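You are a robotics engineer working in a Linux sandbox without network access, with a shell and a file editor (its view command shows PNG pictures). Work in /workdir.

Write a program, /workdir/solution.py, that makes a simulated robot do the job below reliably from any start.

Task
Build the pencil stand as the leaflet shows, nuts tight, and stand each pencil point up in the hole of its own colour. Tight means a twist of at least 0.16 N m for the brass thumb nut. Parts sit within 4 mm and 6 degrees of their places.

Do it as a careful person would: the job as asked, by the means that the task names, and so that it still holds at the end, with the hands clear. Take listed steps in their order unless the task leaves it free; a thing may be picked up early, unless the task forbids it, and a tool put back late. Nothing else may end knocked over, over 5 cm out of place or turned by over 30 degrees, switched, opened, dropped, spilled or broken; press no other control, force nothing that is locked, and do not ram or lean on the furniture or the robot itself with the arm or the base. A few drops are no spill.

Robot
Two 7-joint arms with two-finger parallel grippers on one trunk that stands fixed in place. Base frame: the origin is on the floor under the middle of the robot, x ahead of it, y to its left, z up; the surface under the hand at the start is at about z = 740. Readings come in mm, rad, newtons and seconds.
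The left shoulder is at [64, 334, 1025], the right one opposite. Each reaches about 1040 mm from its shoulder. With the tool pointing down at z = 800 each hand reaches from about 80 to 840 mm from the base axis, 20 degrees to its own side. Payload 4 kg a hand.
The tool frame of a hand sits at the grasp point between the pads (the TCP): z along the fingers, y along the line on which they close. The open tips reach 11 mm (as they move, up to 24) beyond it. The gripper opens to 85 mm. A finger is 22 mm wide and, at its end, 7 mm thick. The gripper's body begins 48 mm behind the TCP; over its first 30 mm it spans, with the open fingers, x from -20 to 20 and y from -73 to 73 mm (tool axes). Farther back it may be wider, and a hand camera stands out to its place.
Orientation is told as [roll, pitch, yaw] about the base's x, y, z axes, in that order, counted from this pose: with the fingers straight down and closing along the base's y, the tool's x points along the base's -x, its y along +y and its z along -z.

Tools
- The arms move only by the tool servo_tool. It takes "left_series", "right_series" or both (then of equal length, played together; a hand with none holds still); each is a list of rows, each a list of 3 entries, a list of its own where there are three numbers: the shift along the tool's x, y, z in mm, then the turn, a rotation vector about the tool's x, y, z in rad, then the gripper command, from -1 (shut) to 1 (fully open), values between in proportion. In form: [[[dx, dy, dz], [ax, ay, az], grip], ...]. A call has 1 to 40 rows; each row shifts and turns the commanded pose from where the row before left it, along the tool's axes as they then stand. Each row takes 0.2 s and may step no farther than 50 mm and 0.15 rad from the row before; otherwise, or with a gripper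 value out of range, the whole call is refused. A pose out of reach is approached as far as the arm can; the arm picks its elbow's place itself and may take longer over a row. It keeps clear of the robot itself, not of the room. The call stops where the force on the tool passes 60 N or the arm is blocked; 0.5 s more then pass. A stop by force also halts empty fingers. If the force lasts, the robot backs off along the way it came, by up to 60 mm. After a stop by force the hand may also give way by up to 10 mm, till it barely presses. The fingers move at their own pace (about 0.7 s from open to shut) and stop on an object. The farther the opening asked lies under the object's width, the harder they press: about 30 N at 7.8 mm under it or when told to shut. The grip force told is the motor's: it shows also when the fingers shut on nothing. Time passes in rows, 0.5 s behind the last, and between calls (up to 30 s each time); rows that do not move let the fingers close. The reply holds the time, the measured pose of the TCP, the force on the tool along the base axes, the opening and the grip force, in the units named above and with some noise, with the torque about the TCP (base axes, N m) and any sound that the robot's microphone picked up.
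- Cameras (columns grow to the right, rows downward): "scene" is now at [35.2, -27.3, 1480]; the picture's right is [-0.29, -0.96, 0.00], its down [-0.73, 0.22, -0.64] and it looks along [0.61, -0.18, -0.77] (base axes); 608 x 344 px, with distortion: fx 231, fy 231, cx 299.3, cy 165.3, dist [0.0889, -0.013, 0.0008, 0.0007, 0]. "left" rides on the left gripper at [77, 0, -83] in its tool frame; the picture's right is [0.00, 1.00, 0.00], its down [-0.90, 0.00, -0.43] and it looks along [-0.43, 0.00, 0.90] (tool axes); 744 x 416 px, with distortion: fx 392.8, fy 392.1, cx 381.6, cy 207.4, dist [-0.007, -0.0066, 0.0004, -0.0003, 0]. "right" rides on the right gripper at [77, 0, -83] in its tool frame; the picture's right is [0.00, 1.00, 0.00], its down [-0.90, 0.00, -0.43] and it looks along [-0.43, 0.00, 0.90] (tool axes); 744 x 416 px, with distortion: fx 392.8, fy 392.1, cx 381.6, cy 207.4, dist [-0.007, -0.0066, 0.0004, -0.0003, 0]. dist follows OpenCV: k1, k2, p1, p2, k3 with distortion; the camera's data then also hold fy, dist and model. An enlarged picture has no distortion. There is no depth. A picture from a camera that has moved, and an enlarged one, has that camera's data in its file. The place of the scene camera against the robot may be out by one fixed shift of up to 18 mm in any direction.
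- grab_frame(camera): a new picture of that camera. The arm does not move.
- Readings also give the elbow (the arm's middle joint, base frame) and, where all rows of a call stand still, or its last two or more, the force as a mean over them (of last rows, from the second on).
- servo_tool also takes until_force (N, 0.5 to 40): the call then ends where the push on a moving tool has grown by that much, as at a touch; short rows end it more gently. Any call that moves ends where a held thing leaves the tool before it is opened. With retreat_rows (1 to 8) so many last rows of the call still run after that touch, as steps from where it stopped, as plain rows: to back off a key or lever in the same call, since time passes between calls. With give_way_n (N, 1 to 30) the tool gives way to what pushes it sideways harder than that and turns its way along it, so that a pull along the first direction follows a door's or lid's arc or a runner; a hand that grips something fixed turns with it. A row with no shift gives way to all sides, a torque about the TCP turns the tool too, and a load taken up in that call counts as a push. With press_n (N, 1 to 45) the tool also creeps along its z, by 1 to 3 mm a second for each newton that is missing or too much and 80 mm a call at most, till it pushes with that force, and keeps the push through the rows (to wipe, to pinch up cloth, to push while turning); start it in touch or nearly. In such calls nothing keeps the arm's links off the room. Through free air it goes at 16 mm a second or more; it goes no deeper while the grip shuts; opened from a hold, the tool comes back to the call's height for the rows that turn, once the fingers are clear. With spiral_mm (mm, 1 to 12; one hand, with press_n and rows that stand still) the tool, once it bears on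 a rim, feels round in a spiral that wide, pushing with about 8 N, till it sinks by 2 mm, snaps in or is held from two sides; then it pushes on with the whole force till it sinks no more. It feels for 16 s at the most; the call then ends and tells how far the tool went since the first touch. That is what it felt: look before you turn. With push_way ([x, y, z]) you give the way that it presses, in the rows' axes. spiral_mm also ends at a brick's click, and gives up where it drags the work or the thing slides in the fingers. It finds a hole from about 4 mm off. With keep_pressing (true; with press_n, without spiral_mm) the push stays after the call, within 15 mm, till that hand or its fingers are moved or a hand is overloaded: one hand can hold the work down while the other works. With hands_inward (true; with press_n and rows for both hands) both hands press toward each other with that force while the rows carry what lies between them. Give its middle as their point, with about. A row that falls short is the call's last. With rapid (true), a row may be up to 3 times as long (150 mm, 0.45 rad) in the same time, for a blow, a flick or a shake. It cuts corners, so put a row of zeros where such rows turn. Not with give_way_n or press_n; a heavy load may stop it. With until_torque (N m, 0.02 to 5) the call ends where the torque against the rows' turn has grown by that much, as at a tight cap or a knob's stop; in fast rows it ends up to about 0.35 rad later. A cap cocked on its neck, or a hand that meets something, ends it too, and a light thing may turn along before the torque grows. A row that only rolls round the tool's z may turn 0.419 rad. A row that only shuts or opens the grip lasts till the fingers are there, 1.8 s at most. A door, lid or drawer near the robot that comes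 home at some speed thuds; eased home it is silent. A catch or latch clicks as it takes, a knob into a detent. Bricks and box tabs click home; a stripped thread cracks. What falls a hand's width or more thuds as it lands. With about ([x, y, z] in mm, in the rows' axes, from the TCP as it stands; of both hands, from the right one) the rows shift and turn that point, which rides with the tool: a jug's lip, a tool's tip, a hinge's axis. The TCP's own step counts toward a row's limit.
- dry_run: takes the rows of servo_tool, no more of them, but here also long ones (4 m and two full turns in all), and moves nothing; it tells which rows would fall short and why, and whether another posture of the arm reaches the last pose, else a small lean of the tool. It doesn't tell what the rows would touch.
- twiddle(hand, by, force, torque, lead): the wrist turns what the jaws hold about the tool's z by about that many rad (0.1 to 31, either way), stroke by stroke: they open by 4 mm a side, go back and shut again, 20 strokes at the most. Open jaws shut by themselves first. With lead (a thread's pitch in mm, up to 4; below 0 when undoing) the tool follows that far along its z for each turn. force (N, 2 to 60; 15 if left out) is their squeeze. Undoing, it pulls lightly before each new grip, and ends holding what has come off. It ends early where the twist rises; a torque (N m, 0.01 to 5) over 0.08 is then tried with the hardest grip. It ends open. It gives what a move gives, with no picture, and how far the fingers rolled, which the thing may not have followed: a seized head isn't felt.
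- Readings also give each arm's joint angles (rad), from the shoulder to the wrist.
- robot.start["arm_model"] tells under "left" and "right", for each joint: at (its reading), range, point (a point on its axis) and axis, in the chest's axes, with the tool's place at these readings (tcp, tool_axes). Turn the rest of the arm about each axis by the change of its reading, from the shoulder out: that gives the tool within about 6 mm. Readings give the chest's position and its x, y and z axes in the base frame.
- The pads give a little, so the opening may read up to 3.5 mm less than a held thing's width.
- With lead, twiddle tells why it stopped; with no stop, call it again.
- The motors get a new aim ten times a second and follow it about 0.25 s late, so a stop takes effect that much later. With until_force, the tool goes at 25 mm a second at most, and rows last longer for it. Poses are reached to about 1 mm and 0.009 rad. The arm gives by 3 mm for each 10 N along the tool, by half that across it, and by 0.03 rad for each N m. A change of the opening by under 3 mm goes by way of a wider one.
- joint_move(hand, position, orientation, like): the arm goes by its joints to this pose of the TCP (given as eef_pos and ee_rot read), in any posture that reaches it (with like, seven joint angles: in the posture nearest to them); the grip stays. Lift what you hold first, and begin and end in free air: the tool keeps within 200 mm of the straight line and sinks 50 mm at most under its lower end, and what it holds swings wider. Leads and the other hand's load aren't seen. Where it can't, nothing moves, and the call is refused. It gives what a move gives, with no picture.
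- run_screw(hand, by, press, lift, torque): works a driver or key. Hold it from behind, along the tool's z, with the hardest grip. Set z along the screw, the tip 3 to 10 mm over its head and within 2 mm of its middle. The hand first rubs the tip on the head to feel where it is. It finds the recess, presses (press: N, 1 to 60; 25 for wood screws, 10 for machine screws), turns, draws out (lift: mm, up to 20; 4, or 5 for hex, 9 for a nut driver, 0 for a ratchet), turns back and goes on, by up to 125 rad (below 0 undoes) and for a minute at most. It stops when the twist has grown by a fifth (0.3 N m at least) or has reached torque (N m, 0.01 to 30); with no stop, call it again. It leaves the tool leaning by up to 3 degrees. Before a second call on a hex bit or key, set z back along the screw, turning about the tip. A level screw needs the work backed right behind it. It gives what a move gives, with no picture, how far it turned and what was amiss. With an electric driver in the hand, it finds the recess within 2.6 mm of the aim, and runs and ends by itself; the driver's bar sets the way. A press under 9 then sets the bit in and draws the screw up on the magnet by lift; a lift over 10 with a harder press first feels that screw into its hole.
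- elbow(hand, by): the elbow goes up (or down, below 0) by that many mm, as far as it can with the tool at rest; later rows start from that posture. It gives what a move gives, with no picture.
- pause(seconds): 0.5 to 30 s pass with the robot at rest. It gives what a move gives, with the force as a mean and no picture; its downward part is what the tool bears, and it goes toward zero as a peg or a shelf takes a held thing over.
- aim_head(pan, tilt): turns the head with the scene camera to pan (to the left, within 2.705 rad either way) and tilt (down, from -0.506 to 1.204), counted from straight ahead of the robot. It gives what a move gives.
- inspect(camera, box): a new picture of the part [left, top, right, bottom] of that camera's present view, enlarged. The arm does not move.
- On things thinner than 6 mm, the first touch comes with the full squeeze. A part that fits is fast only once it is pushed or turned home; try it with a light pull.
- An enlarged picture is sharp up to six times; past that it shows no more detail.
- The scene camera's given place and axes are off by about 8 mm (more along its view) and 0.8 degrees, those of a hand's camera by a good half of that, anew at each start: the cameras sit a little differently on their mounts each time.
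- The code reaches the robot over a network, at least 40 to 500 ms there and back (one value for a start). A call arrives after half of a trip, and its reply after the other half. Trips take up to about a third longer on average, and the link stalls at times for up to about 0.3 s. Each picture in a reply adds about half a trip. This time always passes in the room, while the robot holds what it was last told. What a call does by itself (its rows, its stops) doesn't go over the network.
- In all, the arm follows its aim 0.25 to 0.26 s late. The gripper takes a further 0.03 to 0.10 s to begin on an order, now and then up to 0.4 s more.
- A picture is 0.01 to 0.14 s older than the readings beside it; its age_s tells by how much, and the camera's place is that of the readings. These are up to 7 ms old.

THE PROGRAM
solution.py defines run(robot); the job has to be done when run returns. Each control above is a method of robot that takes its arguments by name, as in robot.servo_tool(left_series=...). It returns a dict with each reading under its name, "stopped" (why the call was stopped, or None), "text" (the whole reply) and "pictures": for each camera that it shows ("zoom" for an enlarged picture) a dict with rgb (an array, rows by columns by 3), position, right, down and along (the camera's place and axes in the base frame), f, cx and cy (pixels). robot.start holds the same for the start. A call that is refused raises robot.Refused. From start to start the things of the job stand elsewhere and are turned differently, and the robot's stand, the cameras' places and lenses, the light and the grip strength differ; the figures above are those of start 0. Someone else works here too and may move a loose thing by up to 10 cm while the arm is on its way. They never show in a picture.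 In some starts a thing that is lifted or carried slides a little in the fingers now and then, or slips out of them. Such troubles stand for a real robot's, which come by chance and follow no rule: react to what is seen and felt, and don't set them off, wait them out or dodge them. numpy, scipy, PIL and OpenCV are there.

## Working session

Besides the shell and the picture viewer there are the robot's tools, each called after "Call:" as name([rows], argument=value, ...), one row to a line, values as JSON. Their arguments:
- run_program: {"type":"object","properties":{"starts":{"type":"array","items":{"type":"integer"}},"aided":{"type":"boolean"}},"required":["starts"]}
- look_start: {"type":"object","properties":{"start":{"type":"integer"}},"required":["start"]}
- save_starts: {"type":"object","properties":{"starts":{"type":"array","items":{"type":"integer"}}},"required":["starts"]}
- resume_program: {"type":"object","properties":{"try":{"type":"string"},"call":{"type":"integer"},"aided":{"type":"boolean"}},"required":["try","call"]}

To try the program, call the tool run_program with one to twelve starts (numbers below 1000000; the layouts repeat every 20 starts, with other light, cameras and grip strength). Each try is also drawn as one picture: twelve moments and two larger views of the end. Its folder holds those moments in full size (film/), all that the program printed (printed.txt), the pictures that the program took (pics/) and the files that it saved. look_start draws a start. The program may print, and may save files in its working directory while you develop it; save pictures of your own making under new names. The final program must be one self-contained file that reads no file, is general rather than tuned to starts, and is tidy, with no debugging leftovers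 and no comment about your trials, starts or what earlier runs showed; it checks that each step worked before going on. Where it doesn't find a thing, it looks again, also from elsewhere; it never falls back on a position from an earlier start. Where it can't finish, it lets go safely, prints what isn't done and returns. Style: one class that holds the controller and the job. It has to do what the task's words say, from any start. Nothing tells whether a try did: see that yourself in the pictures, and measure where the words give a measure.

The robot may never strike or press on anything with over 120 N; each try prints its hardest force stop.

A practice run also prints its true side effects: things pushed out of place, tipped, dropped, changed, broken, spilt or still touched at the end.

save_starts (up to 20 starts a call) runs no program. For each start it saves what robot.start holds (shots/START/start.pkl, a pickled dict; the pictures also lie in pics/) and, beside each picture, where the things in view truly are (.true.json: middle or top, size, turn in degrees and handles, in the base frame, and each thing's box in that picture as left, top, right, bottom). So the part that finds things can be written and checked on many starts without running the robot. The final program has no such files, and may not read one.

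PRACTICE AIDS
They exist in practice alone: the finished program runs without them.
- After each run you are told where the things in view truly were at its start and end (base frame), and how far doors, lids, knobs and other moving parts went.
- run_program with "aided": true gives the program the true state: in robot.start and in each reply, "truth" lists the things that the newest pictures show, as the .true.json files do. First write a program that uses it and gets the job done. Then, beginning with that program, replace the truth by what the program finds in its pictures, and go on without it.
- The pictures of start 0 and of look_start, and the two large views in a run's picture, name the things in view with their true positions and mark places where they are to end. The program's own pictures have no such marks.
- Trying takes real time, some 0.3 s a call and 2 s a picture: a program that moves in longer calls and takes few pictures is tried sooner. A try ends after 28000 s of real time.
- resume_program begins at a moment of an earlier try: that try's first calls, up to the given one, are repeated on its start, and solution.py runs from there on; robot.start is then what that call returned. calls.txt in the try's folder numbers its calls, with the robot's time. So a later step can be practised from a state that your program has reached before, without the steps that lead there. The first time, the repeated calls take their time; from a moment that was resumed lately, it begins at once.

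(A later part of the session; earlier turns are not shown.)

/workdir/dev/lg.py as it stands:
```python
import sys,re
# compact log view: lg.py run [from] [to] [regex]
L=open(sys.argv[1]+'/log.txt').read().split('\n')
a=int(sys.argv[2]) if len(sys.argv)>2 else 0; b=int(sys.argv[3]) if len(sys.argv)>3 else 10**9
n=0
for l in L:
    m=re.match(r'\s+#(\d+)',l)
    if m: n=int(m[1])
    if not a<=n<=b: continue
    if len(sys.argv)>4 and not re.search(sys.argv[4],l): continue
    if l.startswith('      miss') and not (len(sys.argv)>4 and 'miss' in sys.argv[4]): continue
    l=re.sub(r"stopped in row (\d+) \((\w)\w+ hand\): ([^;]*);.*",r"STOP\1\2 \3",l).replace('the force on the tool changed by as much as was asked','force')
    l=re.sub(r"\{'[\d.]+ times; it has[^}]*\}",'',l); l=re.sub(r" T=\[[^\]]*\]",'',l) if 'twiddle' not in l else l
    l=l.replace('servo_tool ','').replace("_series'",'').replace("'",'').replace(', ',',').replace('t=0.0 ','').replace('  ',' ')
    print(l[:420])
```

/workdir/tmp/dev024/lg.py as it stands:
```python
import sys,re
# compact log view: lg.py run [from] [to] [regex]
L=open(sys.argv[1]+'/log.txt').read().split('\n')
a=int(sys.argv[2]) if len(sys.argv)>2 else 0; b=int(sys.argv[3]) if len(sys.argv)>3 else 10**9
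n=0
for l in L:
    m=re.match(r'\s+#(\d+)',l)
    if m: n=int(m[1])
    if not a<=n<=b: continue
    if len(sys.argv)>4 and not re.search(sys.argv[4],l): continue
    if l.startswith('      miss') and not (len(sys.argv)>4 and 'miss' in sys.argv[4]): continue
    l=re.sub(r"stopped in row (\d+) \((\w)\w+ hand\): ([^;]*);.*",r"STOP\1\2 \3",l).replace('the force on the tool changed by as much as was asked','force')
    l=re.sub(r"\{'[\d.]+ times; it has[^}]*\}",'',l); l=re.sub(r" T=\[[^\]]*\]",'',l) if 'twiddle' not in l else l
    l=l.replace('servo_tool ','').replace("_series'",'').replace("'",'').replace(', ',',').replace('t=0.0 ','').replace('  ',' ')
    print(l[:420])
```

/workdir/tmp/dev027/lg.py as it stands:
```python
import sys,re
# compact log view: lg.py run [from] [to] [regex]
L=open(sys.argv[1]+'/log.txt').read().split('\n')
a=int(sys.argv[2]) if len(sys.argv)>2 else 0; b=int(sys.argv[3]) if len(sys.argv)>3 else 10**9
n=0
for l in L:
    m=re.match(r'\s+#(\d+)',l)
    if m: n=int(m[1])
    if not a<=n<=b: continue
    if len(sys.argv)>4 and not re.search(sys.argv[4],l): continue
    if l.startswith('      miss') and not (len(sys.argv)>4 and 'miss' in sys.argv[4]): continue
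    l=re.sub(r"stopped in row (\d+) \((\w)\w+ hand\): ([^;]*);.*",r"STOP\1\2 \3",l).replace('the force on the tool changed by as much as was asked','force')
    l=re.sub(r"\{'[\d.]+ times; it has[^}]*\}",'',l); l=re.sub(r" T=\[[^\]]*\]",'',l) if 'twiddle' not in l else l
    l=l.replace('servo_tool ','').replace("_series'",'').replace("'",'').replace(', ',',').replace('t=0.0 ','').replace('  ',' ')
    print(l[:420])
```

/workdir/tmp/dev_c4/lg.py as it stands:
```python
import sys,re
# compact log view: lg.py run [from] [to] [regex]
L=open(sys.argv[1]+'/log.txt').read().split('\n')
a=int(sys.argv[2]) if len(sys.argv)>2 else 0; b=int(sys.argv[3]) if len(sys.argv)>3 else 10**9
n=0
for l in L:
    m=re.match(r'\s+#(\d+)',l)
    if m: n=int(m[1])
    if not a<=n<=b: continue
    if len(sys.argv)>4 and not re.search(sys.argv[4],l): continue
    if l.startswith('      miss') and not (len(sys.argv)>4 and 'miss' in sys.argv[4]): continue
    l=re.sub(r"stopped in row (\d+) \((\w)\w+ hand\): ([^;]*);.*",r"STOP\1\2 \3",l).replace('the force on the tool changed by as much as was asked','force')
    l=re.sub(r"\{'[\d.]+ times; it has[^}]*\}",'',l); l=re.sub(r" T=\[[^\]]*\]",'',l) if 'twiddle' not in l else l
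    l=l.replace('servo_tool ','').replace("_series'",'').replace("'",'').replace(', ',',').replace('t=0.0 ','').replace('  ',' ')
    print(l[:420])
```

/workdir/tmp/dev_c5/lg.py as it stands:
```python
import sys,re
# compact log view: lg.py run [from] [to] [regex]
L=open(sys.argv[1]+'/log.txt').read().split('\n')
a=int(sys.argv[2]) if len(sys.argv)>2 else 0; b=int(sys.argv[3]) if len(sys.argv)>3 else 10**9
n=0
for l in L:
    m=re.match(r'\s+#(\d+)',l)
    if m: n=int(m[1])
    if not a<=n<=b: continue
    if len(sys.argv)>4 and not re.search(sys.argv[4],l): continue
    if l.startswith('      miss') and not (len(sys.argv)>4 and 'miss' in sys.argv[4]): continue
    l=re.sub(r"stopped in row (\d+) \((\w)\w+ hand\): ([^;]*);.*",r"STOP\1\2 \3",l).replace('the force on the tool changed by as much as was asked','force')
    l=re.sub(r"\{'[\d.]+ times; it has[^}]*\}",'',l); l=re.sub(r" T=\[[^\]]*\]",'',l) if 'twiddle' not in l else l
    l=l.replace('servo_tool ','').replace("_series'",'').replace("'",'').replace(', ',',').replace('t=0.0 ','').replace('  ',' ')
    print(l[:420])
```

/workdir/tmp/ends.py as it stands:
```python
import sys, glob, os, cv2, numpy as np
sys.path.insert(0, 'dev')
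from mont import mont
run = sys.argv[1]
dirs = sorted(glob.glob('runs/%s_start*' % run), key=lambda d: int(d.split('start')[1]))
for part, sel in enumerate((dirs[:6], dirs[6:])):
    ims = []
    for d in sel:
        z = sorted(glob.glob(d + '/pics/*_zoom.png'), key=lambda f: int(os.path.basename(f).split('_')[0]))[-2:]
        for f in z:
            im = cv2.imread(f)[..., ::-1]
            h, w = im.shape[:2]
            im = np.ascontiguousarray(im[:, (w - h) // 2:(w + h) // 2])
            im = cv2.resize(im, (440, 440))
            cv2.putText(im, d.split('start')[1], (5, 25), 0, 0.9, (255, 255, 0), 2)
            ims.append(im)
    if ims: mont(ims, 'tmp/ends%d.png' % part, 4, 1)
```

Call:
run_program(starts=[72,73,74,75,76,77,78,79,62,64,68,71])

```text
start 72: the program ran to its end; ended at 808 s after 304 calls; force stops 0; side effects: none; picture: runs/028_start72/film.png
truly, at the start (base frame, mm): stone stand base middle [557.0, -196.0, 786.0], turned -93.0 degrees; walnut spacer middle [522.0, -93.0, 765.0], turned -114.0 degrees; walnut spacer middle [443.0, -33.0, 765.0], turned 152.0 degrees; walnut spacer middle [443.0, 115.0, 765.0], turned 24.0 degrees; colour wheel ring middle [588.0, 160.0, 764.0], turned -15.0 degrees; teal brush cup middle [697.0, -134.0, 782.0], turned 124.0 degrees; signal red pencil middle [593.0, -520.0, 760.0], turned -179.0 degrees; bright orange pencil middle [592.0, -395.0, 760.0], turned -179.0 degrees; canary yellow pencil middle [599.0, -595.0, 760.0], turned 1.0 degrees; meadow green pencil middle [591.0, -445.0, 760.0], turned -179.0 degrees; lake teal pencil middle [590.0, -345.0, 760.0], turned -179.0 degrees; true blue pencil middle [597.0, -545.0, 760.0], turned 1.0 degrees; royal purple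 pencil middle [591.0, -470.0, 760.0], turned -179.0 degrees; lotus pink pencil middle [597.0, -620.0, 760.0], turned -179.0 degrees; chalk white pencil middle [594.0, -420.0, 760.0], turned -179.0 degrees; mist grey pencil middle [594.0, -570.0, 760.0], turned -179.0 degrees
truly, at the end (base frame, mm): stone stand base middle [557.0, -196.0, 786.0], turned -93.0 degrees; walnut spacer middle [568.0, -162.0, 791.0], turned -137.0 degrees; walnut spacer middle [581.0, -222.0, 791.0], turned 122.0 degrees; walnut spacer middle [522.0, -203.0, 791.0], turned -2.0 degrees; colour wheel ring middle [557.0, -195.0, 820.0], turned 27.0 degrees; teal brush cup middle [557.0, -195.0, 808.0], turned 132.0 degrees; signal red pencil middle [593.0, -520.0, 760.0], turned -179.0 degrees; bright orange pencil middle [592.0, -395.0, 760.0], turned -179.0 degrees; canary yellow pencil middle [599.0, -595.0, 760.0], turned 1.0 degrees; meadow green pencil middle [591.0, -445.0, 760.0], turned -179.0 degrees; lake teal pencil middle [590.0, -345.0, 760.0], turned -179.0 degrees; true blue pencil middle [597.0, -545.0, 760.0], turned 1.0 degrees; royal purple pencil middle [591.0, -470.0, 760.0], turned -179.0 degrees; lotus pink pencil middle [597.0, -620.0, 760.0], turned -179.0 degrees; chalk white pencil middle [594.0, -420.0, 760.0], turned -179.0 degrees; mist grey pencil middle [594.0, -570.0, 760.0], turned -179.0 degrees
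drop ring [ 19. 173.  84.]
Trouble with ring 1: test.
drop nut [132.  -4.  88.]
Trouble with nut 1: test.
Trouble with nut 1: the nut has moved.
drop nut [ 84. -49.  86.]
Trouble with nut 1: test.
10 808.0 304

start 73: the program ran to its end; ended at 1148 s after 383 calls; force stops 0; side effects: none; picture: runs/028_start73/film.png
truly, at the start (base frame, mm): stone stand base middle [656.0, -305.0, 786.0], turned -166.0 degrees; walnut spacer middle [508.0, -346.0, 765.0], turned 116.0 degrees; walnut spacer middle [720.0, -121.0, 765.0], turned 120.0 degrees; walnut spacer middle [563.0, -135.0, 773.0], turned 160.0 degrees; colour wheel ring middle [588.0, 60.0, 764.0], turned -15.0 degrees; teal brush cup middle [446.0, -166.0, 782.0], turned -18.0 degrees; signal red pencil middle [618.0, -627.0, 760.0], turned 178.0 degrees; bright orange pencil middle [625.0, -502.0, 760.0], turned 178.0 degrees; canary yellow pencil middle [619.0, -702.0, 760.0], turned -2.0 degrees; meadow green pencil middle [621.0, -552.0, 760.0], turned 178.0 degrees; lake teal pencil middle [627.0, -452.0, 760.0], turned 178.0 degrees; true blue pencil middle [621.0, -652.0, 760.0], turned -2.0 degrees; royal purple pencil middle [620.0, -577.0, 760.0], turned 178.0 degrees; lotus pink pencil middle [615.0, -727.0, 760.0], turned 178.0 degrees; chalk white pencil middle [626.0, -527.0, 760.0], turned 178.0 degrees; mist grey pencil middle [616.0, -677.0, 760.0], turned 178.0 degrees
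truly, at the end (base frame, mm): stone stand base middle [657.0, -304.0, 786.0], turned -166.0 degrees; walnut spacer middle [692.0, -306.0, 791.0], turned 112.0 degrees; walnut spacer middle [640.0, -273.0, 791.0], turned 62.0 degrees; walnut spacer middle [638.0, -335.0, 791.0], turned 160.0 degrees; colour wheel ring middle [657.0, -304.0, 820.0], turned 75.0 degrees; teal brush cup middle [657.0, -306.0, 808.0], turned -30.0 degrees; signal red pencil middle [618.0, -627.0, 760.0], turned 178.0 degrees; bright orange pencil middle [625.0, -502.0, 760.0], turned 178.0 degrees; canary yellow pencil middle [619.0, -702.0, 760.0], turned -2.0 degrees; meadow green pencil middle [621.0, -552.0, 760.0], turned 178.0 degrees; lake teal pencil middle [627.0, -452.0, 760.0], turned 178.0 degrees; true blue pencil middle [621.0, -652.0, 760.0], turned -2.0 degrees; royal purple pencil middle [620.0, -577.0, 760.0], turned 178.0 degrees; lotus pink pencil middle [615.0, -727.0, 760.0], turned 178.0 degrees; chalk white pencil middle [626.0, -527.0, 760.0], turned 178.0 degrees; mist grey pencil middle [616.0, -677.0, 760.0], turned 178.0 degrees
drop spacer [ 44. 146. 103.]
Trouble with spacer 3: test.
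drop ring [-33. 249.  82.]
Trouble with ring 1: test.
drop nut [ -8. 120.  87.]
Trouble with nut 1: test.
drop nut [-249.  365.   21.]
Trouble with nut 1: test.
drop cup [-105.   68.  112.]
Trouble with cup 1: test.
10 1147.7 383

start 74: the program ran to its end; ended at 1429 s after 553 calls; force stops 0; side effects: none; picture: runs/028_start74/film.png
truly, at the start (base frame, mm): stone stand base middle [502.0, -199.0, 786.0], turned 86.0 degrees; walnut spacer middle [494.0, 117.0, 765.0], turned 86.0 degrees; walnut spacer middle [446.0, 25.0, 765.0], turned 159.0 degrees; walnut spacer middle [633.0, -198.0, 765.0], turned 161.0 degrees; colour wheel ring middle [638.0, 160.0, 764.0], turned -15.0 degrees; teal brush cup middle [768.0, -178.0, 782.0], turned 2.0 degrees; signal red pencil middle [677.0, -530.0, 760.0], turned -177.0 degrees; bright orange pencil middle [672.0, -405.0, 760.0], turned -177.0 degrees; canary yellow pencil middle [686.0, -604.0, 760.0], turned 3.0 degrees; meadow green pencil middle [673.0, -455.0, 760.0], turned -177.0 degrees; lake teal pencil middle [669.0, -355.0, 760.0], turned -177.0 degrees; true blue pencil middle [683.0, -554.0, 760.0], turned 3.0 degrees; royal purple pencil middle [674.0, -480.0, 760.0], turned -177.0 degrees; lotus pink pencil middle [685.0, -629.0, 760.0], turned -177.0 degrees; chalk white pencil middle [676.0, -429.0, 760.0], turned -177.0 degrees; mist grey pencil middle [680.0, -579.0, 760.0], turned -177.0 degrees
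truly, at the end (base frame, mm): stone stand base middle [503.0, -199.0, 786.0], turned 85.0 degrees; walnut spacer middle [481.0, -172.0, 791.0], turned 56.0 degrees; walnut spacer middle [491.0, -233.0, 791.0], turned 120.0 degrees; walnut spacer middle [538.0, -193.0, 791.0], turned 175.0 degrees; colour wheel ring middle [504.0, -200.0, 820.0], turned 85.0 degrees; teal brush cup middle [503.0, -199.0, 808.0], turned -120.0 degrees; signal red pencil middle [677.0, -530.0, 760.0], turned -177.0 degrees; bright orange pencil middle [672.0, -405.0, 760.0], turned -177.0 degrees; canary yellow pencil middle [686.0, -604.0, 760.0], turned 3.0 degrees; meadow green pencil middle [673.0, -455.0, 760.0], turned -177.0 degrees; lake teal pencil middle [669.0, -355.0, 760.0], turned -177.0 degrees; true blue pencil middle [683.0, -554.0, 760.0], turned 3.0 degrees; royal purple pencil middle [674.0, -480.0, 760.0], turned -177.0 degrees; lotus pink pencil middle [685.0, -629.0, 760.0], turned -177.0 degrees; chalk white pencil middle [676.0, -429.0, 760.0], turned -177.0 degrees; mist grey pencil middle [680.0, -579.0, 760.0], turned -177.0 degrees
drop spacer [132.   1. 102.]
Trouble with spacer 1: test.
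drop ring [122. 310.  82.]
Trouble with ring 1: test.
drop nut [  1. 158.  88.]
Trouble with nut 1: test.
drop nut [  1. 153.  88.]
Trouble with nut 1: test.
Trouble with nut 1: the nut has moved.
Trouble with nut 1: the nut slipped out of the right hand.
Trouble with nut 1: the nut has moved.
drop cup [127.   9. 137.]
Trouble with cup 1: test.
10 1429.2 553

start 75: the program ran to its end; ended at 1135 s after 442 calls; force stops 0; side effects: none; picture: runs/028_start75/film.png
truly, at the start (base frame, mm): stone stand base middle [670.0, -212.0, 786.0], turned 87.0 degrees; walnut spacer middle [458.0, -184.0, 765.0], turned 58.0 degrees; walnut spacer middle [455.0, -109.0, 765.0], turned 44.0 degrees; walnut spacer middle [451.0, -17.0, 765.0], turned -45.0 degrees; colour wheel ring middle [588.0, 160.0, 764.0], turned -15.0 degrees; teal brush cup middle [655.0, -117.0, 776.0], turned -49.0 degrees; signal red pencil middle [606.0, -532.0, 760.0], turned 174.0 degrees; bright orange pencil middle [621.0, -408.0, 760.0], turned 174.0 degrees; canary yellow pencil middle [603.0, -608.0, 760.0], turned -6.0 degrees; meadow green pencil middle [614.0, -458.0, 760.0], turned 174.0 degrees; lake teal pencil middle [626.0, -359.0, 760.0], turned 174.0 degrees; true blue pencil middle [608.0, -558.0, 760.0], turned -6.0 degrees; royal purple pencil middle [611.0, -483.0, 760.0], turned 174.0 degrees; lotus pink pencil middle [598.0, -632.0, 760.0], turned 174.0 degrees; chalk white pencil middle [621.0, -433.0, 760.0], turned 174.0 degrees; mist grey pencil middle [601.0, -582.0, 760.0], turned 174.0 degrees
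truly, at the end (base frame, mm): stone stand base middle [690.0, -210.0, 786.0], turned 85.0 degrees; walnut spacer middle [725.0, -203.0, 791.0], turned 38.0 degrees; walnut spacer middle [678.0, -243.0, 791.0], turned 33.0 degrees; walnut spacer middle [668.0, -183.0, 791.0], turned -62.0 degrees; colour wheel ring middle [690.0, -210.0, 820.0], turned -155.0 degrees; teal brush cup middle [690.0, -210.0, 808.0], turned -5.0 degrees; signal red pencil middle [606.0, -532.0, 760.0], turned 174.0 degrees; bright orange pencil middle [621.0, -408.0, 760.0], turned 174.0 degrees; canary yellow pencil middle [603.0, -608.0, 760.0], turned -6.0 degrees; meadow green pencil middle [614.0, -458.0, 760.0], turned 174.0 degrees; lake teal pencil middle [626.0, -359.0, 760.0], turned 174.0 degrees; true blue pencil middle [608.0, -558.0, 760.0], turned -6.0 degrees; royal purple pencil middle [611.0, -483.0, 760.0], turned 174.0 degrees; lotus pink pencil middle [598.0, -632.0, 760.0], turned 174.0 degrees; chalk white pencil middle [621.0, -433.0, 760.0], turned 174.0 degrees; mist grey pencil middle [601.0, -582.0, 760.0], turned 174.0 degrees
drop spacer [-219.  195.  104.]
Trouble with spacer 3: test.
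drop nut [35.  6. 80.]
Trouble with nut 1: test.
drop nut [34.  7. 98.]
Trouble with nut 1: test.
drop cup [ -1.   0. 112.]
Trouble with cup 1: test.
Trouble with cup 1: the cup slipped out of the right hand.
10 1135.1 442

start 76: the program ran to its end; ended at 1026 s after 464 calls; force stops 0; side effects: none; picture: runs/028_start76/film.png
truly, at the start (base frame, mm): stone stand base middle [626.0, -209.0, 786.0], turned -85.0 degrees; walnut spacer middle [778.0, -226.0, 765.0], turned 72.0 degrees; walnut spacer middle [510.0, -76.0, 765.0], turned -142.0 degrees; walnut spacer middle [766.0, -58.0, 765.0], turned -51.0 degrees; colour wheel ring middle [638.0, 160.0, 764.0], turned -15.0 degrees; teal brush cup middle [489.0, 100.0, 782.0], turned 81.0 degrees; signal red pencil middle [639.0, -511.0, 760.0], turned 178.0 degrees; bright orange pencil middle [646.0, -386.0, 760.0], turned 178.0 degrees; canary yellow pencil middle [641.0, -586.0, 760.0], turned -2.0 degrees; meadow green pencil middle [642.0, -436.0, 760.0], turned 178.0 degrees; lake teal pencil middle [648.0, -336.0, 760.0], turned 178.0 degrees; true blue pencil middle [643.0, -536.0, 760.0], turned -2.0 degrees; royal purple pencil middle [641.0, -461.0, 760.0], turned 178.0 degrees; lotus pink pencil middle [638.0, -611.0, 760.0], turned 178.0 degrees; chalk white pencil middle [647.0, -411.0, 760.0], turned 178.0 degrees; mist grey pencil middle [638.0, -561.0, 760.0], turned 178.0 degrees
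truly, at the end (base frame, mm): stone stand base middle [651.0, -217.0, 786.0], turned -80.0 degrees; walnut spacer middle [679.0, -238.0, 791.0], turned 91.0 degrees; walnut spacer middle [619.0, -232.0, 791.0], turned -140.0 degrees; walnut spacer middle [654.0, -182.0, 791.0], turned -42.0 degrees; colour wheel ring middle [650.0, -217.0, 820.0], turned 159.0 degrees; teal brush cup middle [650.0, -216.0, 808.0], turned 46.0 degrees; signal red pencil middle [639.0, -511.0, 760.0], turned 178.0 degrees; bright orange pencil middle [646.0, -386.0, 760.0], turned 178.0 degrees; canary yellow pencil middle [641.0, -586.0, 760.0], turned -2.0 degrees; meadow green pencil middle [642.0, -436.0, 760.0], turned 178.0 degrees; lake teal pencil middle [648.0, -336.0, 760.0], turned 178.0 degrees; true blue pencil middle [643.0, -536.0, 760.0], turned -2.0 degrees; royal purple pencil middle [641.0, -461.0, 760.0], turned 178.0 degrees; lotus pink pencil middle [638.0, -611.0, 760.0], turned 178.0 degrees; chalk white pencil middle [647.0, -411.0, 760.0], turned 178.0 degrees; mist grey pencil middle [638.0, -561.0, 760.0], turned 178.0 degrees
drop ring [  6. 365.  82.]
Trouble with ring 1: test.
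drop nut [58. -1. 86.]
Trouble with nut 1: test.
drop nut [104.  13.  98.]
Trouble with nut 1: test.
Trouble with nut 1: the nut slipped out of the right hand.
Trouble with nut 1: the nut slipped out of the right hand.
10 1025.7 464

start 77: the program ran to its end; ended at 1055 s after 414 calls; force stops 0; side effects: none; picture: runs/028_start77/film.png
truly, at the start (base frame, mm): stone stand base middle [573.0, -174.0, 786.0], turned -87.0 degrees; walnut spacer middle [688.0, -206.0, 765.0], turned -66.0 degrees; walnut spacer middle [733.0, -98.0, 765.0], turned -44.0 degrees; walnut spacer middle [434.0, -99.0, 765.0], turned 173.0 degrees; colour wheel ring middle [608.0, 158.0, 764.0], turned -20.0 degrees; teal brush cup middle [554.0, -53.0, 790.0], turned 76.0 degrees; signal red pencil middle [638.0, -503.0, 760.0], turned -173.0 degrees; bright orange pencil middle [625.0, -379.0, 760.0], turned -173.0 degrees; canary yellow pencil middle [651.0, -577.0, 760.0], turned 7.0 degrees; meadow green pencil middle [629.0, -428.0, 760.0], turned -173.0 degrees; lake teal pencil middle [619.0, -329.0, 760.0], turned -173.0 degrees; true blue pencil middle [645.0, -527.0, 760.0], turned 7.0 degrees; royal purple pencil middle [632.0, -453.0, 760.0], turned -173.0 degrees; lotus pink pencil middle [652.0, -602.0, 760.0], turned -173.0 degrees; chalk white pencil middle [630.0, -403.0, 760.0], turned -173.0 degrees; mist grey pencil middle [644.0, -552.0, 760.0], turned -173.0 degrees
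truly, at the end (base frame, mm): stone stand base middle [575.0, -173.0, 786.0], turned -90.0 degrees; walnut spacer middle [601.0, -198.0, 791.0], turned -125.0 degrees; walnut spacer middle [585.0, -139.0, 791.0], turned -47.0 degrees; walnut spacer middle [541.0, -182.0, 791.0], turned 177.0 degrees; colour wheel ring middle [576.0, -172.0, 820.0], turned 30.0 degrees; teal brush cup middle [575.0, -174.0, 809.0], turned 53.0 degrees; signal red pencil middle [638.0, -503.0, 760.0], turned -173.0 degrees; bright orange pencil middle [625.0, -379.0, 760.0], turned -173.0 degrees; canary yellow pencil middle [651.0, -577.0, 760.0], turned 7.0 degrees; meadow green pencil middle [629.0, -428.0, 760.0], turned -173.0 degrees; lake teal pencil middle [619.0, -329.0, 760.0], turned -173.0 degrees; true blue pencil middle [645.0, -527.0, 760.0], turned 7.0 degrees; royal purple pencil middle [632.0, -453.0, 760.0], turned -173.0 degrees; lotus pink pencil middle [652.0, -602.0, 760.0], turned -173.0 degrees; chalk white pencil middle [630.0, -403.0, 760.0], turned -173.0 degrees; mist grey pencil middle [644.0, -552.0, 760.0], turned -173.0 degrees
drop spacer [ 71. -29. 102.]
Trouble with spacer 1: test.
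drop ring [ 27. 327.  82.]
Trouble with ring 1: test.
drop nut [-89. 181.  87.]
Trouble with nut 1: test.
drop nut [-42.  98.  89.]
Trouble with nut 1: test.
drop cup [-24. 122. 113.]
Trouble with cup 1: test.
10 1054.7 414

start 78: the program ran to its end; ended at 1396 s after 492 calls; force stops 0; side effects: none; picture: runs/028_start78/film.png
truly, at the start (base frame, mm): stone stand base middle [577.0, -210.0, 786.0], turned -94.0 degrees; walnut spacer middle [641.0, -87.0, 765.0], turned -6.0 degrees; walnut spacer middle [412.0, 21.0, 765.0], turned -92.0 degrees; walnut spacer middle [696.0, -81.0, 765.0], turned 92.0 degrees; colour wheel ring middle [585.0, 199.0, 764.0], turned -17.0 degrees; teal brush cup middle [611.0, 68.0, 790.0], turned 139.0 degrees; signal red pencil middle [612.0, -510.0, 760.0], turned -174.0 degrees; bright orange pencil middle [600.0, -386.0, 760.0], turned -174.0 degrees; canary yellow pencil middle [625.0, -584.0, 760.0], turned 6.0 degrees; meadow green pencil middle [604.0, -436.0, 760.0], turned -174.0 degrees; lake teal pencil middle [594.0, -336.0, 760.0], turned -174.0 degrees; true blue pencil middle [619.0, -535.0, 760.0], turned 6.0 degrees; royal purple pencil middle [607.0, -461.0, 760.0], turned -174.0 degrees; lotus pink pencil middle [625.0, -609.0, 760.0], turned -174.0 degrees; chalk white pencil middle [605.0, -410.0, 760.0], turned -174.0 degrees; mist grey pencil middle [618.0, -560.0, 760.0], turned -174.0 degrees
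truly, at the end (base frame, mm): stone stand base middle [577.0, -205.0, 786.0], turned -88.0 degrees; walnut spacer middle [585.0, -171.0, 791.0], turned 7.0 degrees; walnut spacer middle [543.0, -215.0, 791.0], turned -119.0 degrees; walnut spacer middle [603.0, -229.0, 791.0], turned 41.0 degrees; colour wheel ring middle [576.0, -205.0, 820.0], turned 153.0 degrees; teal brush cup middle [577.0, -205.0, 808.0], turned 119.0 degrees; signal red pencil middle [612.0, -510.0, 760.0], turned -174.0 degrees; bright orange pencil middle [600.0, -386.0, 760.0], turned -174.0 degrees; canary yellow pencil middle [625.0, -584.0, 760.0], turned 6.0 degrees; meadow green pencil middle [604.0, -436.0, 760.0], turned -174.0 degrees; lake teal pencil middle [594.0, -336.0, 760.0], turned -174.0 degrees; true blue pencil middle [619.0, -535.0, 760.0], turned 6.0 degrees; royal purple pencil middle [607.0, -461.0, 760.0], turned -174.0 degrees; lotus pink pencil middle [625.0, -609.0, 760.0], turned -174.0 degrees; chalk white pencil middle [605.0, -410.0, 760.0], turned -174.0 degrees; mist grey pencil middle [618.0, -560.0, 760.0], turned -174.0 degrees
drop spacer [ 73.  52. 103.]
Trouble with spacer 2: test.
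drop ring [-20.  81.  81.]
Trouble with ring 1: test.
Trouble with ring 1: the ring did not go home.
drop nut [ 2.  6. 87.]
Trouble with nut 1: test.
drop nut [-98.  14.  25.]
Trouble with nut 1: test.
drop cup [ 16. 136. 115.]
Trouble with cup 1: test.
10 1396.0 492

start 79: the program ran to its end; ended at 1594 s after 575 calls; force stops 0; side effects: none; picture: runs/028_start79/film.png
truly, at the start (base frame, mm): stone stand base middle [564.0, -239.0, 786.0], turned -85.0 degrees; walnut spacer middle [536.0, 13.0, 773.0], turned 117.0 degrees; walnut spacer middle [538.0, -83.0, 773.0], turned -28.0 degrees; walnut spacer middle [401.0, -33.0, 765.0], turned -83.0 degrees; colour wheel ring middle [620.0, 134.0, 764.0], turned -14.0 degrees; teal brush cup middle [584.0, -18.0, 790.0], turned -174.0 degrees; signal red pencil middle [621.0, -574.0, 760.0], turned -168.0 degrees; bright orange pencil middle [597.0, -451.0, 760.0], turned -168.0 degrees; canary yellow pencil middle [641.0, -646.0, 760.0], turned 12.0 degrees; meadow green pencil middle [605.0, -501.0, 760.0], turned -168.0 degrees; lake teal pencil middle [586.0, -402.0, 760.0], turned -168.0 degrees; true blue pencil middle [630.0, -597.0, 760.0], turned 12.0 degrees; royal purple pencil middle [610.0, -525.0, 760.0], turned -168.0 degrees; lotus pink pencil middle [644.0, -671.0, 760.0], turned -168.0 degrees; chalk white pencil middle [604.0, -475.0, 760.0], turned -168.0 degrees; mist grey pencil middle [631.0, -623.0, 760.0], turned -168.0 degrees
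truly, at the end (base frame, mm): stone stand base middle [564.0, -239.0, 786.0], turned -85.0 degrees; walnut spacer middle [531.0, -250.0, 791.0], turned 124.0 degrees; walnut spacer middle [591.0, -262.0, 791.0], turned -54.0 degrees; walnut spacer middle [570.0, -203.0, 791.0], turned -71.0 degrees; colour wheel ring middle [681.0, -114.0, 751.0], turned 139.0 degrees; teal brush cup middle [586.0, -19.0, 790.0], turned -179.0 degrees; signal red pencil middle [621.0, -574.0, 760.0], turned -168.0 degrees; bright orange pencil middle [597.0, -451.0, 760.0], turned -168.0 degrees; canary yellow pencil middle [641.0, -646.0, 760.0], turned 12.0 degrees; meadow green pencil middle [605.0, -501.0, 760.0], turned -168.0 degrees; lake teal pencil middle [586.0, -402.0, 760.0], turned -168.0 degrees; true blue pencil middle [630.0, -597.0, 760.0], turned 12.0 degrees; royal purple pencil middle [610.0, -525.0, 760.0], turned -168.0 degrees; lotus pink pencil middle [644.0, -671.0, 760.0], turned -168.0 degrees; chalk white pencil middle [604.0, -475.0, 760.0], turned -168.0 degrees; mist grey pencil middle [631.0, -623.0, 760.0], turned -168.0 degrees
drop spacer [-29.  69. 104.]
Trouble with spacer 3: test.
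drop ring [ 14. 140. 107.]
Trouble with ring 1: test.
Trouble with ring 1: no ring is to be seen.
Trouble with ring 1: the ring cannot be gripped or pushed where it is.
Trouble with ring 1: the ring cannot be gripped or pushed where it is.
Trouble with ring 1: the ring cannot be gripped or pushed where it is.
Trouble with ring 1: the ring cannot be gripped or pushed where it is.
Trouble with ring 1: the ring cannot be gripped or pushed where it is.
Trouble with ring 1: the ring cannot be gripped or pushed where it is.
Trouble with ring 1: the ring cannot be gripped or pushed where it is.
Trouble with ring 1: the ring cannot be gripped or pushed where it is.
Trouble with ring 1: the ring cannot be gripped or pushed where it is.
Trouble with ring 1: the ring cannot be gripped or pushed where it is.
Trouble with ring 1: the ring cannot be gripped or pushed where it is.
Trouble with ring 1: the ring cannot be gripped or pushed where it is.
FAILED ring 0
7 1593.7 575

start 62: the program ran to its end; ended at 628 s after 232 calls; force stops 0; side effects: none; picture: runs/028_start62/film.png
truly, at the start (base frame, mm): stone stand base middle [579.0, -179.0, 786.0], turned -87.0 degrees; walnut spacer middle [470.0, 154.0, 765.0], turned -121.0 degrees; walnut spacer middle [750.0, -9.0, 765.0], turned 2.0 degrees; walnut spacer middle [707.0, -120.0, 765.0], turned -72.0 degrees; colour wheel ring middle [588.0, 160.0, 764.0], turned -15.0 degrees; teal brush cup middle [713.0, 53.0, 782.0], turned 94.0 degrees; signal red pencil middle [606.0, -495.0, 760.0], turned -178.0 degrees; bright orange pencil middle [603.0, -370.0, 760.0], turned -178.0 degrees; canary yellow pencil middle [613.0, -570.0, 760.0], turned 2.0 degrees; meadow green pencil middle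 [603.0, -420.0, 760.0], turned -178.0 degrees; lake teal pencil middle [601.0, -320.0, 760.0], turned -178.0 degrees; true blue pencil middle [611.0, -520.0, 760.0], turned 2.0 degrees; royal purple pencil middle [604.0, -445.0, 760.0], turned -178.0 degrees; lotus pink pencil middle [612.0, -595.0, 760.0], turned -178.0 degrees; chalk white pencil middle [606.0, -395.0, 760.0], turned -178.0 degrees; mist grey pencil middle [608.0, -545.0, 760.0], turned -178.0 degrees
truly, at the end (base frame, mm): stone stand base middle [579.0, -179.0, 786.0], turned -87.0 degrees; walnut spacer middle [587.0, -144.0, 791.0], turned -137.0 degrees; walnut spacer middle [545.0, -189.0, 791.0], turned -48.0 degrees; walnut spacer middle [606.0, -203.0, 791.0], turned -86.0 degrees; colour wheel ring middle [579.0, -178.0, 820.0], turned 32.0 degrees; teal brush cup middle [578.0, -179.0, 808.0], turned 85.0 degrees; signal red pencil middle [606.0, -495.0, 760.0], turned -178.0 degrees; bright orange pencil middle [603.0, -370.0, 760.0], turned -178.0 degrees; canary yellow pencil middle [613.0, -570.0, 760.0], turned 2.0 degrees; meadow green pencil middle [603.0, -420.0, 760.0], turned -178.0 degrees; lake teal pencil middle [601.0, -320.0, 760.0], turned -178.0 degrees; true blue pencil middle [611.0, -520.0, 760.0], turned 2.0 degrees; royal purple pencil middle [604.0, -445.0, 760.0], turned -178.0 degrees; lotus pink pencil middle [612.0, -595.0, 760.0], turned -178.0 degrees; chalk white pencil middle [606.0, -395.0, 760.0], turned -178.0 degrees; mist grey pencil middle [608.0, -545.0, 760.0], turned -178.0 degrees
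drop nut [66. 85. 86.]
Trouble with nut 1: test.
drop nut [65. 85. 87.]
Trouble with nut 1: test.
10 627.5 232

start 64: the program ran to its end; ended at 794 s after 318 calls; force stops 0; side effects: none; picture: runs/028_start64/film.png
truly, at the start (base frame, mm): stone stand base middle [564.0, -196.0, 786.0], turned -83.0 degrees; walnut spacer middle [675.0, -59.0, 773.0], turned 15.0 degrees; walnut spacer middle [705.0, -132.0, 765.0], turned -97.0 degrees; walnut spacer middle [716.0, 135.0, 765.0], turned -48.0 degrees; colour wheel ring middle [588.0, 160.0, 764.0], turned -15.0 degrees; teal brush cup middle [730.0, 23.0, 760.0], turned 87.0 degrees; signal red pencil middle [589.0, -529.0, 760.0], turned 175.0 degrees; bright orange pencil middle [602.0, -404.0, 760.0], turned 175.0 degrees; canary yellow pencil middle [587.0, -604.0, 760.0], turned -5.0 degrees; meadow green pencil middle [596.0, -454.0, 760.0], turned 175.0 degrees; lake teal pencil middle [606.0, -355.0, 760.0], turned 175.0 degrees; true blue pencil middle [591.0, -554.0, 760.0], turned -5.0 degrees; royal purple pencil middle [594.0, -479.0, 760.0], turned 175.0 degrees; lotus pink pencil middle [583.0, -629.0, 760.0], turned 175.0 degrees; chalk white pencil middle [602.0, -430.0, 760.0], turned 175.0 degrees; mist grey pencil middle [585.0, -579.0, 760.0], turned 175.0 degrees
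truly, at the end (base frame, mm): stone stand base middle [564.0, -196.0, 786.0], turned -83.0 degrees; walnut spacer middle [531.0, -209.0, 791.0], turned -56.0 degrees; walnut spacer middle [591.0, -218.0, 791.0], turned -107.0 degrees; walnut spacer middle [569.0, -161.0, 791.0], turned -51.0 degrees; colour wheel ring middle [564.0, -196.0, 820.0], turned 37.0 degrees; teal brush cup middle [564.0, -197.0, 808.0], turned -93.0 degrees; signal red pencil middle [589.0, -529.0, 760.0], turned 175.0 degrees; bright orange pencil middle [602.0, -404.0, 760.0], turned 175.0 degrees; canary yellow pencil middle [587.0, -604.0, 760.0], turned -5.0 degrees; meadow green pencil middle [596.0, -454.0, 760.0], turned 175.0 degrees; lake teal pencil middle [607.0, -355.0, 760.0], turned 175.0 degrees; true blue pencil middle [591.0, -554.0, 760.0], turned -5.0 degrees; royal purple pencil middle [594.0, -479.0, 760.0], turned 175.0 degrees; lotus pink pencil middle [583.0, -629.0, 760.0], turned 175.0 degrees; chalk white pencil middle [602.0, -430.0, 760.0], turned 175.0 degrees; mist grey pencil middle [585.0, -579.0, 760.0], turned 175.0 degrees
drop spacer [ 51.  77. 103.]
Trouble with spacer 2: test.
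drop nut [-119.   97.   90.]
Trouble with nut 1: test.
Trouble with nut 1: the nut has moved.
drop cup [-64. 259.  35.]
Trouble with cup 1: test.
10 794.3 318

start 68: the program ran to its end; ended at 1231 s after 478 calls; force stops 0; side effects: none; picture: runs/028_start68/film.png
truly, at the start (base frame, mm): stone stand base middle [645.0, -187.0, 786.0], turned -65.0 degrees; walnut spacer middle [671.0, -1.0, 773.0], turned 0.0 degrees; walnut spacer middle [523.0, -175.0, 765.0], turned 24.0 degrees; walnut spacer middle [398.0, 55.0, 765.0], turned 179.0 degrees; colour wheel ring middle [588.0, 160.0, 764.0], turned -15.0 degrees; teal brush cup middle [723.0, 67.0, 782.0], turned -129.0 degrees; signal red pencil middle [635.0, -516.0, 760.0], turned -176.0 degrees; bright orange pencil middle [628.0, -391.0, 760.0], turned -176.0 degrees; canary yellow pencil middle [644.0, -590.0, 760.0], turned 4.0 degrees; meadow green pencil middle [630.0, -441.0, 760.0], turned -176.0 degrees; lake teal pencil middle [625.0, -341.0, 760.0], turned -176.0 degrees; true blue pencil middle [640.0, -540.0, 760.0], turned 4.0 degrees; royal purple pencil middle [631.0, -466.0, 760.0], turned -176.0 degrees; lotus pink pencil middle [644.0, -615.0, 760.0], turned -176.0 degrees; chalk white pencil middle [632.0, -416.0, 760.0], turned -176.0 degrees; mist grey pencil middle [638.0, -566.0, 760.0], turned -176.0 degrees
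truly, at the end (base frame, mm): stone stand base middle [646.0, -186.0, 786.0], turned -65.0 degrees; walnut spacer middle [619.0, -209.0, 791.0], turned -12.0 degrees; walnut spacer middle [679.0, -199.0, 791.0], turned 32.0 degrees; walnut spacer middle [639.0, -152.0, 791.0], turned -64.0 degrees; colour wheel ring middle [647.0, -186.0, 820.0], turned 55.0 degrees; teal brush cup middle [647.0, -185.0, 808.0], turned 26.0 degrees; signal red pencil middle [635.0, -516.0, 760.0], turned -176.0 degrees; bright orange pencil middle [628.0, -391.0, 760.0], turned -176.0 degrees; canary yellow pencil middle [644.0, -590.0, 760.0], turned 4.0 degrees; meadow green pencil middle [630.0, -441.0, 760.0], turned -176.0 degrees; lake teal pencil middle [625.0, -341.0, 760.0], turned -176.0 degrees; true blue pencil middle [640.0, -540.0, 760.0], turned 4.0 degrees; royal purple pencil middle [631.0, -466.0, 760.0], turned -176.0 degrees; lotus pink pencil middle [644.0, -615.0, 760.0], turned -176.0 degrees; chalk white pencil middle [632.0, -416.0, 760.0], turned -176.0 degrees; mist grey pencil middle [638.0, -566.0, 760.0], turned -176.0 degrees
drop spacer [-143.  152.  102.]
Trouble with spacer 3: test.
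Trouble with spacer 3: the spacer has moved.
drop ring [-20. 151.  84.]
Trouble with ring 1: test.
drop nut [-156.  -81.   87.]
Trouble with nut 1: test.
Trouble with nut 1: the nut has moved.
drop nut [-131.  -99.   86.]
Trouble with nut 1: test.
Trouble with nut 1: the nut is not where it was.
drop cup [ 36. 126. 116.]
Trouble with cup 1: test.
Trouble with cup 1: the cup slipped out of the right hand.
10 1231.3 478

start 71: the program ran to its end; ended at 781 s after 297 calls; force stops 0; side effects: none; picture: runs/028_start71/film.png
truly, at the start (base frame, mm): stone stand base middle [516.0, -239.0, 786.0], turned 19.0 degrees; walnut spacer middle [700.0, -319.0, 765.0], turned 5.0 degrees; walnut spacer middle [404.0, -28.0, 765.0], turned 102.0 degrees; walnut spacer middle [728.0, -274.0, 765.0], turned 77.0 degrees; colour wheel ring middle [597.0, 107.0, 764.0], turned -17.0 degrees; teal brush cup middle [715.0, -182.0, 782.0], turned -1.0 degrees; signal red pencil middle [611.0, -576.0, 760.0], turned 180.0 degrees; bright orange pencil middle [614.0, -451.0, 760.0], turned 180.0 degrees; canary yellow pencil middle [615.0, -651.0, 760.0], turned 0.0 degrees; meadow green pencil middle [612.0, -501.0, 760.0], turned 180.0 degrees; lake teal pencil middle [614.0, -401.0, 760.0], turned 180.0 degrees; true blue pencil middle [615.0, -601.0, 760.0], turned 0.0 degrees; royal purple pencil middle [612.0, -526.0, 760.0], turned 180.0 degrees; lotus pink pencil middle [613.0, -676.0, 760.0], turned 180.0 degrees; chalk white pencil middle [616.0, -476.0, 760.0], turned 180.0 degrees; mist grey pencil middle [611.0, -626.0, 760.0], turned 180.0 degrees
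truly, at the end (base frame, mm): stone stand base middle [517.0, -239.0, 786.0], turned 19.0 degrees; walnut spacer middle [533.0, -207.0, 791.0], turned 11.0 degrees; walnut spacer middle [482.0, -242.0, 791.0], turned 80.0 degrees; walnut spacer middle [536.0, -269.0, 791.0], turned 31.0 degrees; colour wheel ring middle [517.0, -240.0, 820.0], turned 19.0 degrees; teal brush cup middle [516.0, -239.0, 808.0], turned -93.0 degrees; signal red pencil middle [611.0, -576.0, 760.0], turned 180.0 degrees; bright orange pencil middle [614.0, -451.0, 760.0], turned 180.0 degrees; canary yellow pencil middle [615.0, -651.0, 760.0], turned 0.0 degrees; meadow green pencil middle [612.0, -501.0, 760.0], turned 180.0 degrees; lake teal pencil middle [614.0, -401.0, 760.0], turned 180.0 degrees; true blue pencil middle [615.0, -601.0, 760.0], turned 0.0 degrees; royal purple pencil middle [612.0, -526.0, 760.0], turned 180.0 degrees; lotus pink pencil middle [613.0, -676.0, 760.0], turned 180.0 degrees; chalk white pencil middle [616.0, -476.0, 760.0], turned 180.0 degrees; mist grey pencil middle [611.0, -626.0, 760.0], turned 180.0 degrees
drop nut [ 83. 128.  88.]
Trouble with nut 1: test.
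drop nut [15. 31. 87.]
Trouble with nut 1: test.
drop cup [159.  45. 137.]
Trouble with cup 1: test.
10 781.4 297
```

```bash
cd /workdir; grep -h PROBE runs/028_start*/log.txt | sed 's/[()]//g' | cut -c1-420; python3 tmp/ends.py 028; python3 - <<'EOF'
import cv2,numpy as np
a=cv2.imread('/workdir/tmp/ends0.png');b=cv2.imread('/workdir/tmp/ends1.png')
cv2.imwrite('/workdir/tmp/m.png',cv2.resize(np.hstack([a,b]),None,fx=0.55,fy=0.55,interpolation=cv2.INTER_AREA))
EOF
python3 dev/lg.py runs/028_start79 100 260 "EXAMINED|REFUTED|DROP|^! |attempt|find_parts|^\[<|search" | cut -c1-260 | head -50
```

```text
PROBE -1 [0.0, 0.01, -0.006, -0.08, -0.015, -0.03, -0.026, -0.06, -0.036, -0.02, -0.045, -0.05, -0.055, -0.03, -0.066, -0.03, -0.076, -0.02, -0.085, -0.04, -0.098, -0.07, -0.106, -0.0, -0.115, -0.04, -0.127, -0.04, -0.134, -0.05, -0.148 , -0.04, -0.157, -0.01, -0.167, -0.04, -0.176, -0.02, -0.19, -0.03, -0.197, -0.04, -0.206, -0.03, -0.217, -0.03, -0.224, -0.03]
PROBE 1 [0.0, -0.02, 0.005, 0.07, 0.022, 0.1, 0.03, 0.05, 0.037, 0.1, 0.044, 0.13, 0.057, 0.06, 0.066, 0.11, 0.075, 0.17, 0.085, 0.09, 0.101, 0.13, 0.106, 0.1, 0.113, 0.12, 0.128, 0.12, 0.136, 0.13, 0.148, 0.15, 0.155, 0.11, 0.1 62, 0.09, 0.173, 0.19, 0.187, 0.14, 0.194, 0.13, 0.208, 0.18, 0.215, 0.13, 0.227, 0.17]
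PROBE 1 [0.0, 0.05, 0.007, 0.09, 0.014, 0.09, 0.028, 0.05, 0.034, 0.14, 0.047, 0.08, 0.055, 0.11, 0.069, 0.14, 0.077, 0.13, 0.086, 0.14, 0.095, 0.15, 0.107, 0.12, 0.115, 0.11, 0.122, 0.12, 0.138, 0.15, 0.145, 0.11, 0.152, 0.12,  0.168, 0.17, 0.176, 0.14, 0.182, 0.16, 0.195, 0.12, 0.203, 0.1, 0.215, 0.18, 0.225, 0.13]
PROBE -1 [0.0, -0.01, -0.005, -0.08, -0.016, -0.04, -0.026, -0.03, -0.036, -0.04, -0.051, -0.02, -0.058, -0.05, -0.066, -0.07, -0.077, -0.02, -0.087, -0.03, -0.096, -0.01, -0.108, -0.04, -0.119, -0.06, -0.126, -0.06, -0.138, -0.03, -0.14 7, -0.04, -0.157, -0.04, -0.168, -0.02, -0.176, -0.03, -0.188, -0.03, -0.198, -0.03, -0.208, -0.05, -0.22, -0.04, -0.227, -0.03]
< find_parts [<ring [621. 132.9 764.5] [ 0.012 -0.013 1.  ] 0.62>]
< find_parts [<cup [584.7 -18.8 792.1] [-0.005 0.016 1.  ] 0.4>]
< find_parts [<spacer [ 493.1 -126.9 767.2] [-0.007 0.   1.  ] 0.61>]
< find_parts [<nut [ 686. -276.8 751.3] [ 0.062 -0.041 0.997] 0.69>,<nut [ 432.2 -214.4 762.3] [-0.698 0.715 0.035] 0.58>,<nut [ 680.2 -194.8 759.3] [-0.736 -0.656 0.165] 0.32>]
[<ring [621. 132.9 764.5] [ 0.012 -0.013 1.  ] 0.62>,<cup [584.7 -18.8 792.1] [-0.005 0.016 1.  ] 0.4>,<spacer [ 493.1 -126.9 767.2] [-0.007 0.   1.  ] 0.61>,<nut [ 686. -276.8 751.3] [ 0.062 -0.041 0.997] 0.69>,<nut [ 432.2 -214.4 762.3] [-0.698 0.715 0.035] 
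< find_parts [<spacer [ 493.1 -126.3 766.2] [-0.002 -0.001 1.  ] 0.99>]
EXAMINED <spacer [ 493.1 -126.3 766.3] [-0. -0. 1.] 0.61> 0.98 741.26 [1.00,1.00,1.00]
> attempt [ring,0,0] 
< find_parts [<ring [620. 134.9 765.2] [-0.  -0.001 1.  ] 0.69>]
EXAMINED <ring [620. 134.9 765.2] [-0. -0. 1.] 0.62> 0.69 761.18 [0.02,0.03,0.03]
DROP <ring [579.7 -98.3 873.8] [-0.004 0.003 1.  ] 0.62>
! insert test
! fit test
! attempt test
> attempt [ring,0,1] 
< find_parts []
< find_parts [<cup [586.6 -19.3 792.1] [-0.006 0.014 1.  ] 0.39>]
< find_parts [<nut [ 685.6 -277.4 752.7] [ 0.04 -0.04  0.998] 0.72>,<nut [ 432.6 -214.  760.9] [ 0.805 -0.591 0.038] 0.54>,<nut [ 681.8 -200.4 757. ] [-0.117 -0.037 0.992] 0.24>]
[<cup [586.6 -19.3 792.1] [-0.006 0.014 1.  ] 0.39>,<nut [ 685.6 -277.4 752.7] [ 0.04 -0.04  0.998] 0.72>,<nut [ 432.6 -214.  760.9] [ 0.805 -0.591 0.038] 0.54>,<nut [ 681.8 -200.4 757. ] [-0.117 -0.037 0.992] 0.24>]
> search [ring,[ 613.5 -127.5 891. ],0] 
< find_parts []
< find_parts []
< find_parts []
< find_parts []
< find_parts [<ring [ 537.6 -322.3 707.9] [0.784 0.62 0.025] 0.34>]
< find_parts []
REFUTED <ring [ 539.2 -320.6 705.2] [0.782 0.622 0.045] 0.34> 0.14 [] [0.04,0.00,0.00]
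! examine the ring is not where it was
< find_parts []
< find_parts []
< find_parts []
< find_parts []
< find_parts []
< find_parts []
< find_parts []
< find_parts []
< find_parts []
! fit no ring is to be seen
! attempt no ring is to be seen
> attempt [ring,0,2] 
< find_parts []
< find_parts [<cup [586.7 -21.6 789.5] [-0.024 0.03  0.999] 0.42>]
< find_parts [<nut [ 685.5 -276.7 752.1] [ 0.035 -0.074 0.997] 0.62>,<nut [ 684.3 -194.9 753.3] [ 0.305 -0.012 0.952] 0.34>,<nut [ 433.2 -209.5 744.8] [-0.243 0.081 0.967] 0.24>]
[<cup [586.7 -21.6 789.5] [-0.024 0.03  0.999] 0.42>,<nut [ 685.5 -276.7 752.1] [ 0.035 -0.074 0.997] 0.62>,<nut [ 684.3 -194.9 753.3] [ 0.305 -0.012 0.952] 0.34>,<nut [ 432.6 -214.  760.9] [ 0.805 -0.591 0.038] 0.28>]
> search [ring,[ 430. -567. 1063.],20] 
< find_parts []
< find_parts []
< find_parts []
< find_parts [<ring [ 804.9 -108.6 672.1] [0.904 0.002 0.427] 0.7>]
```

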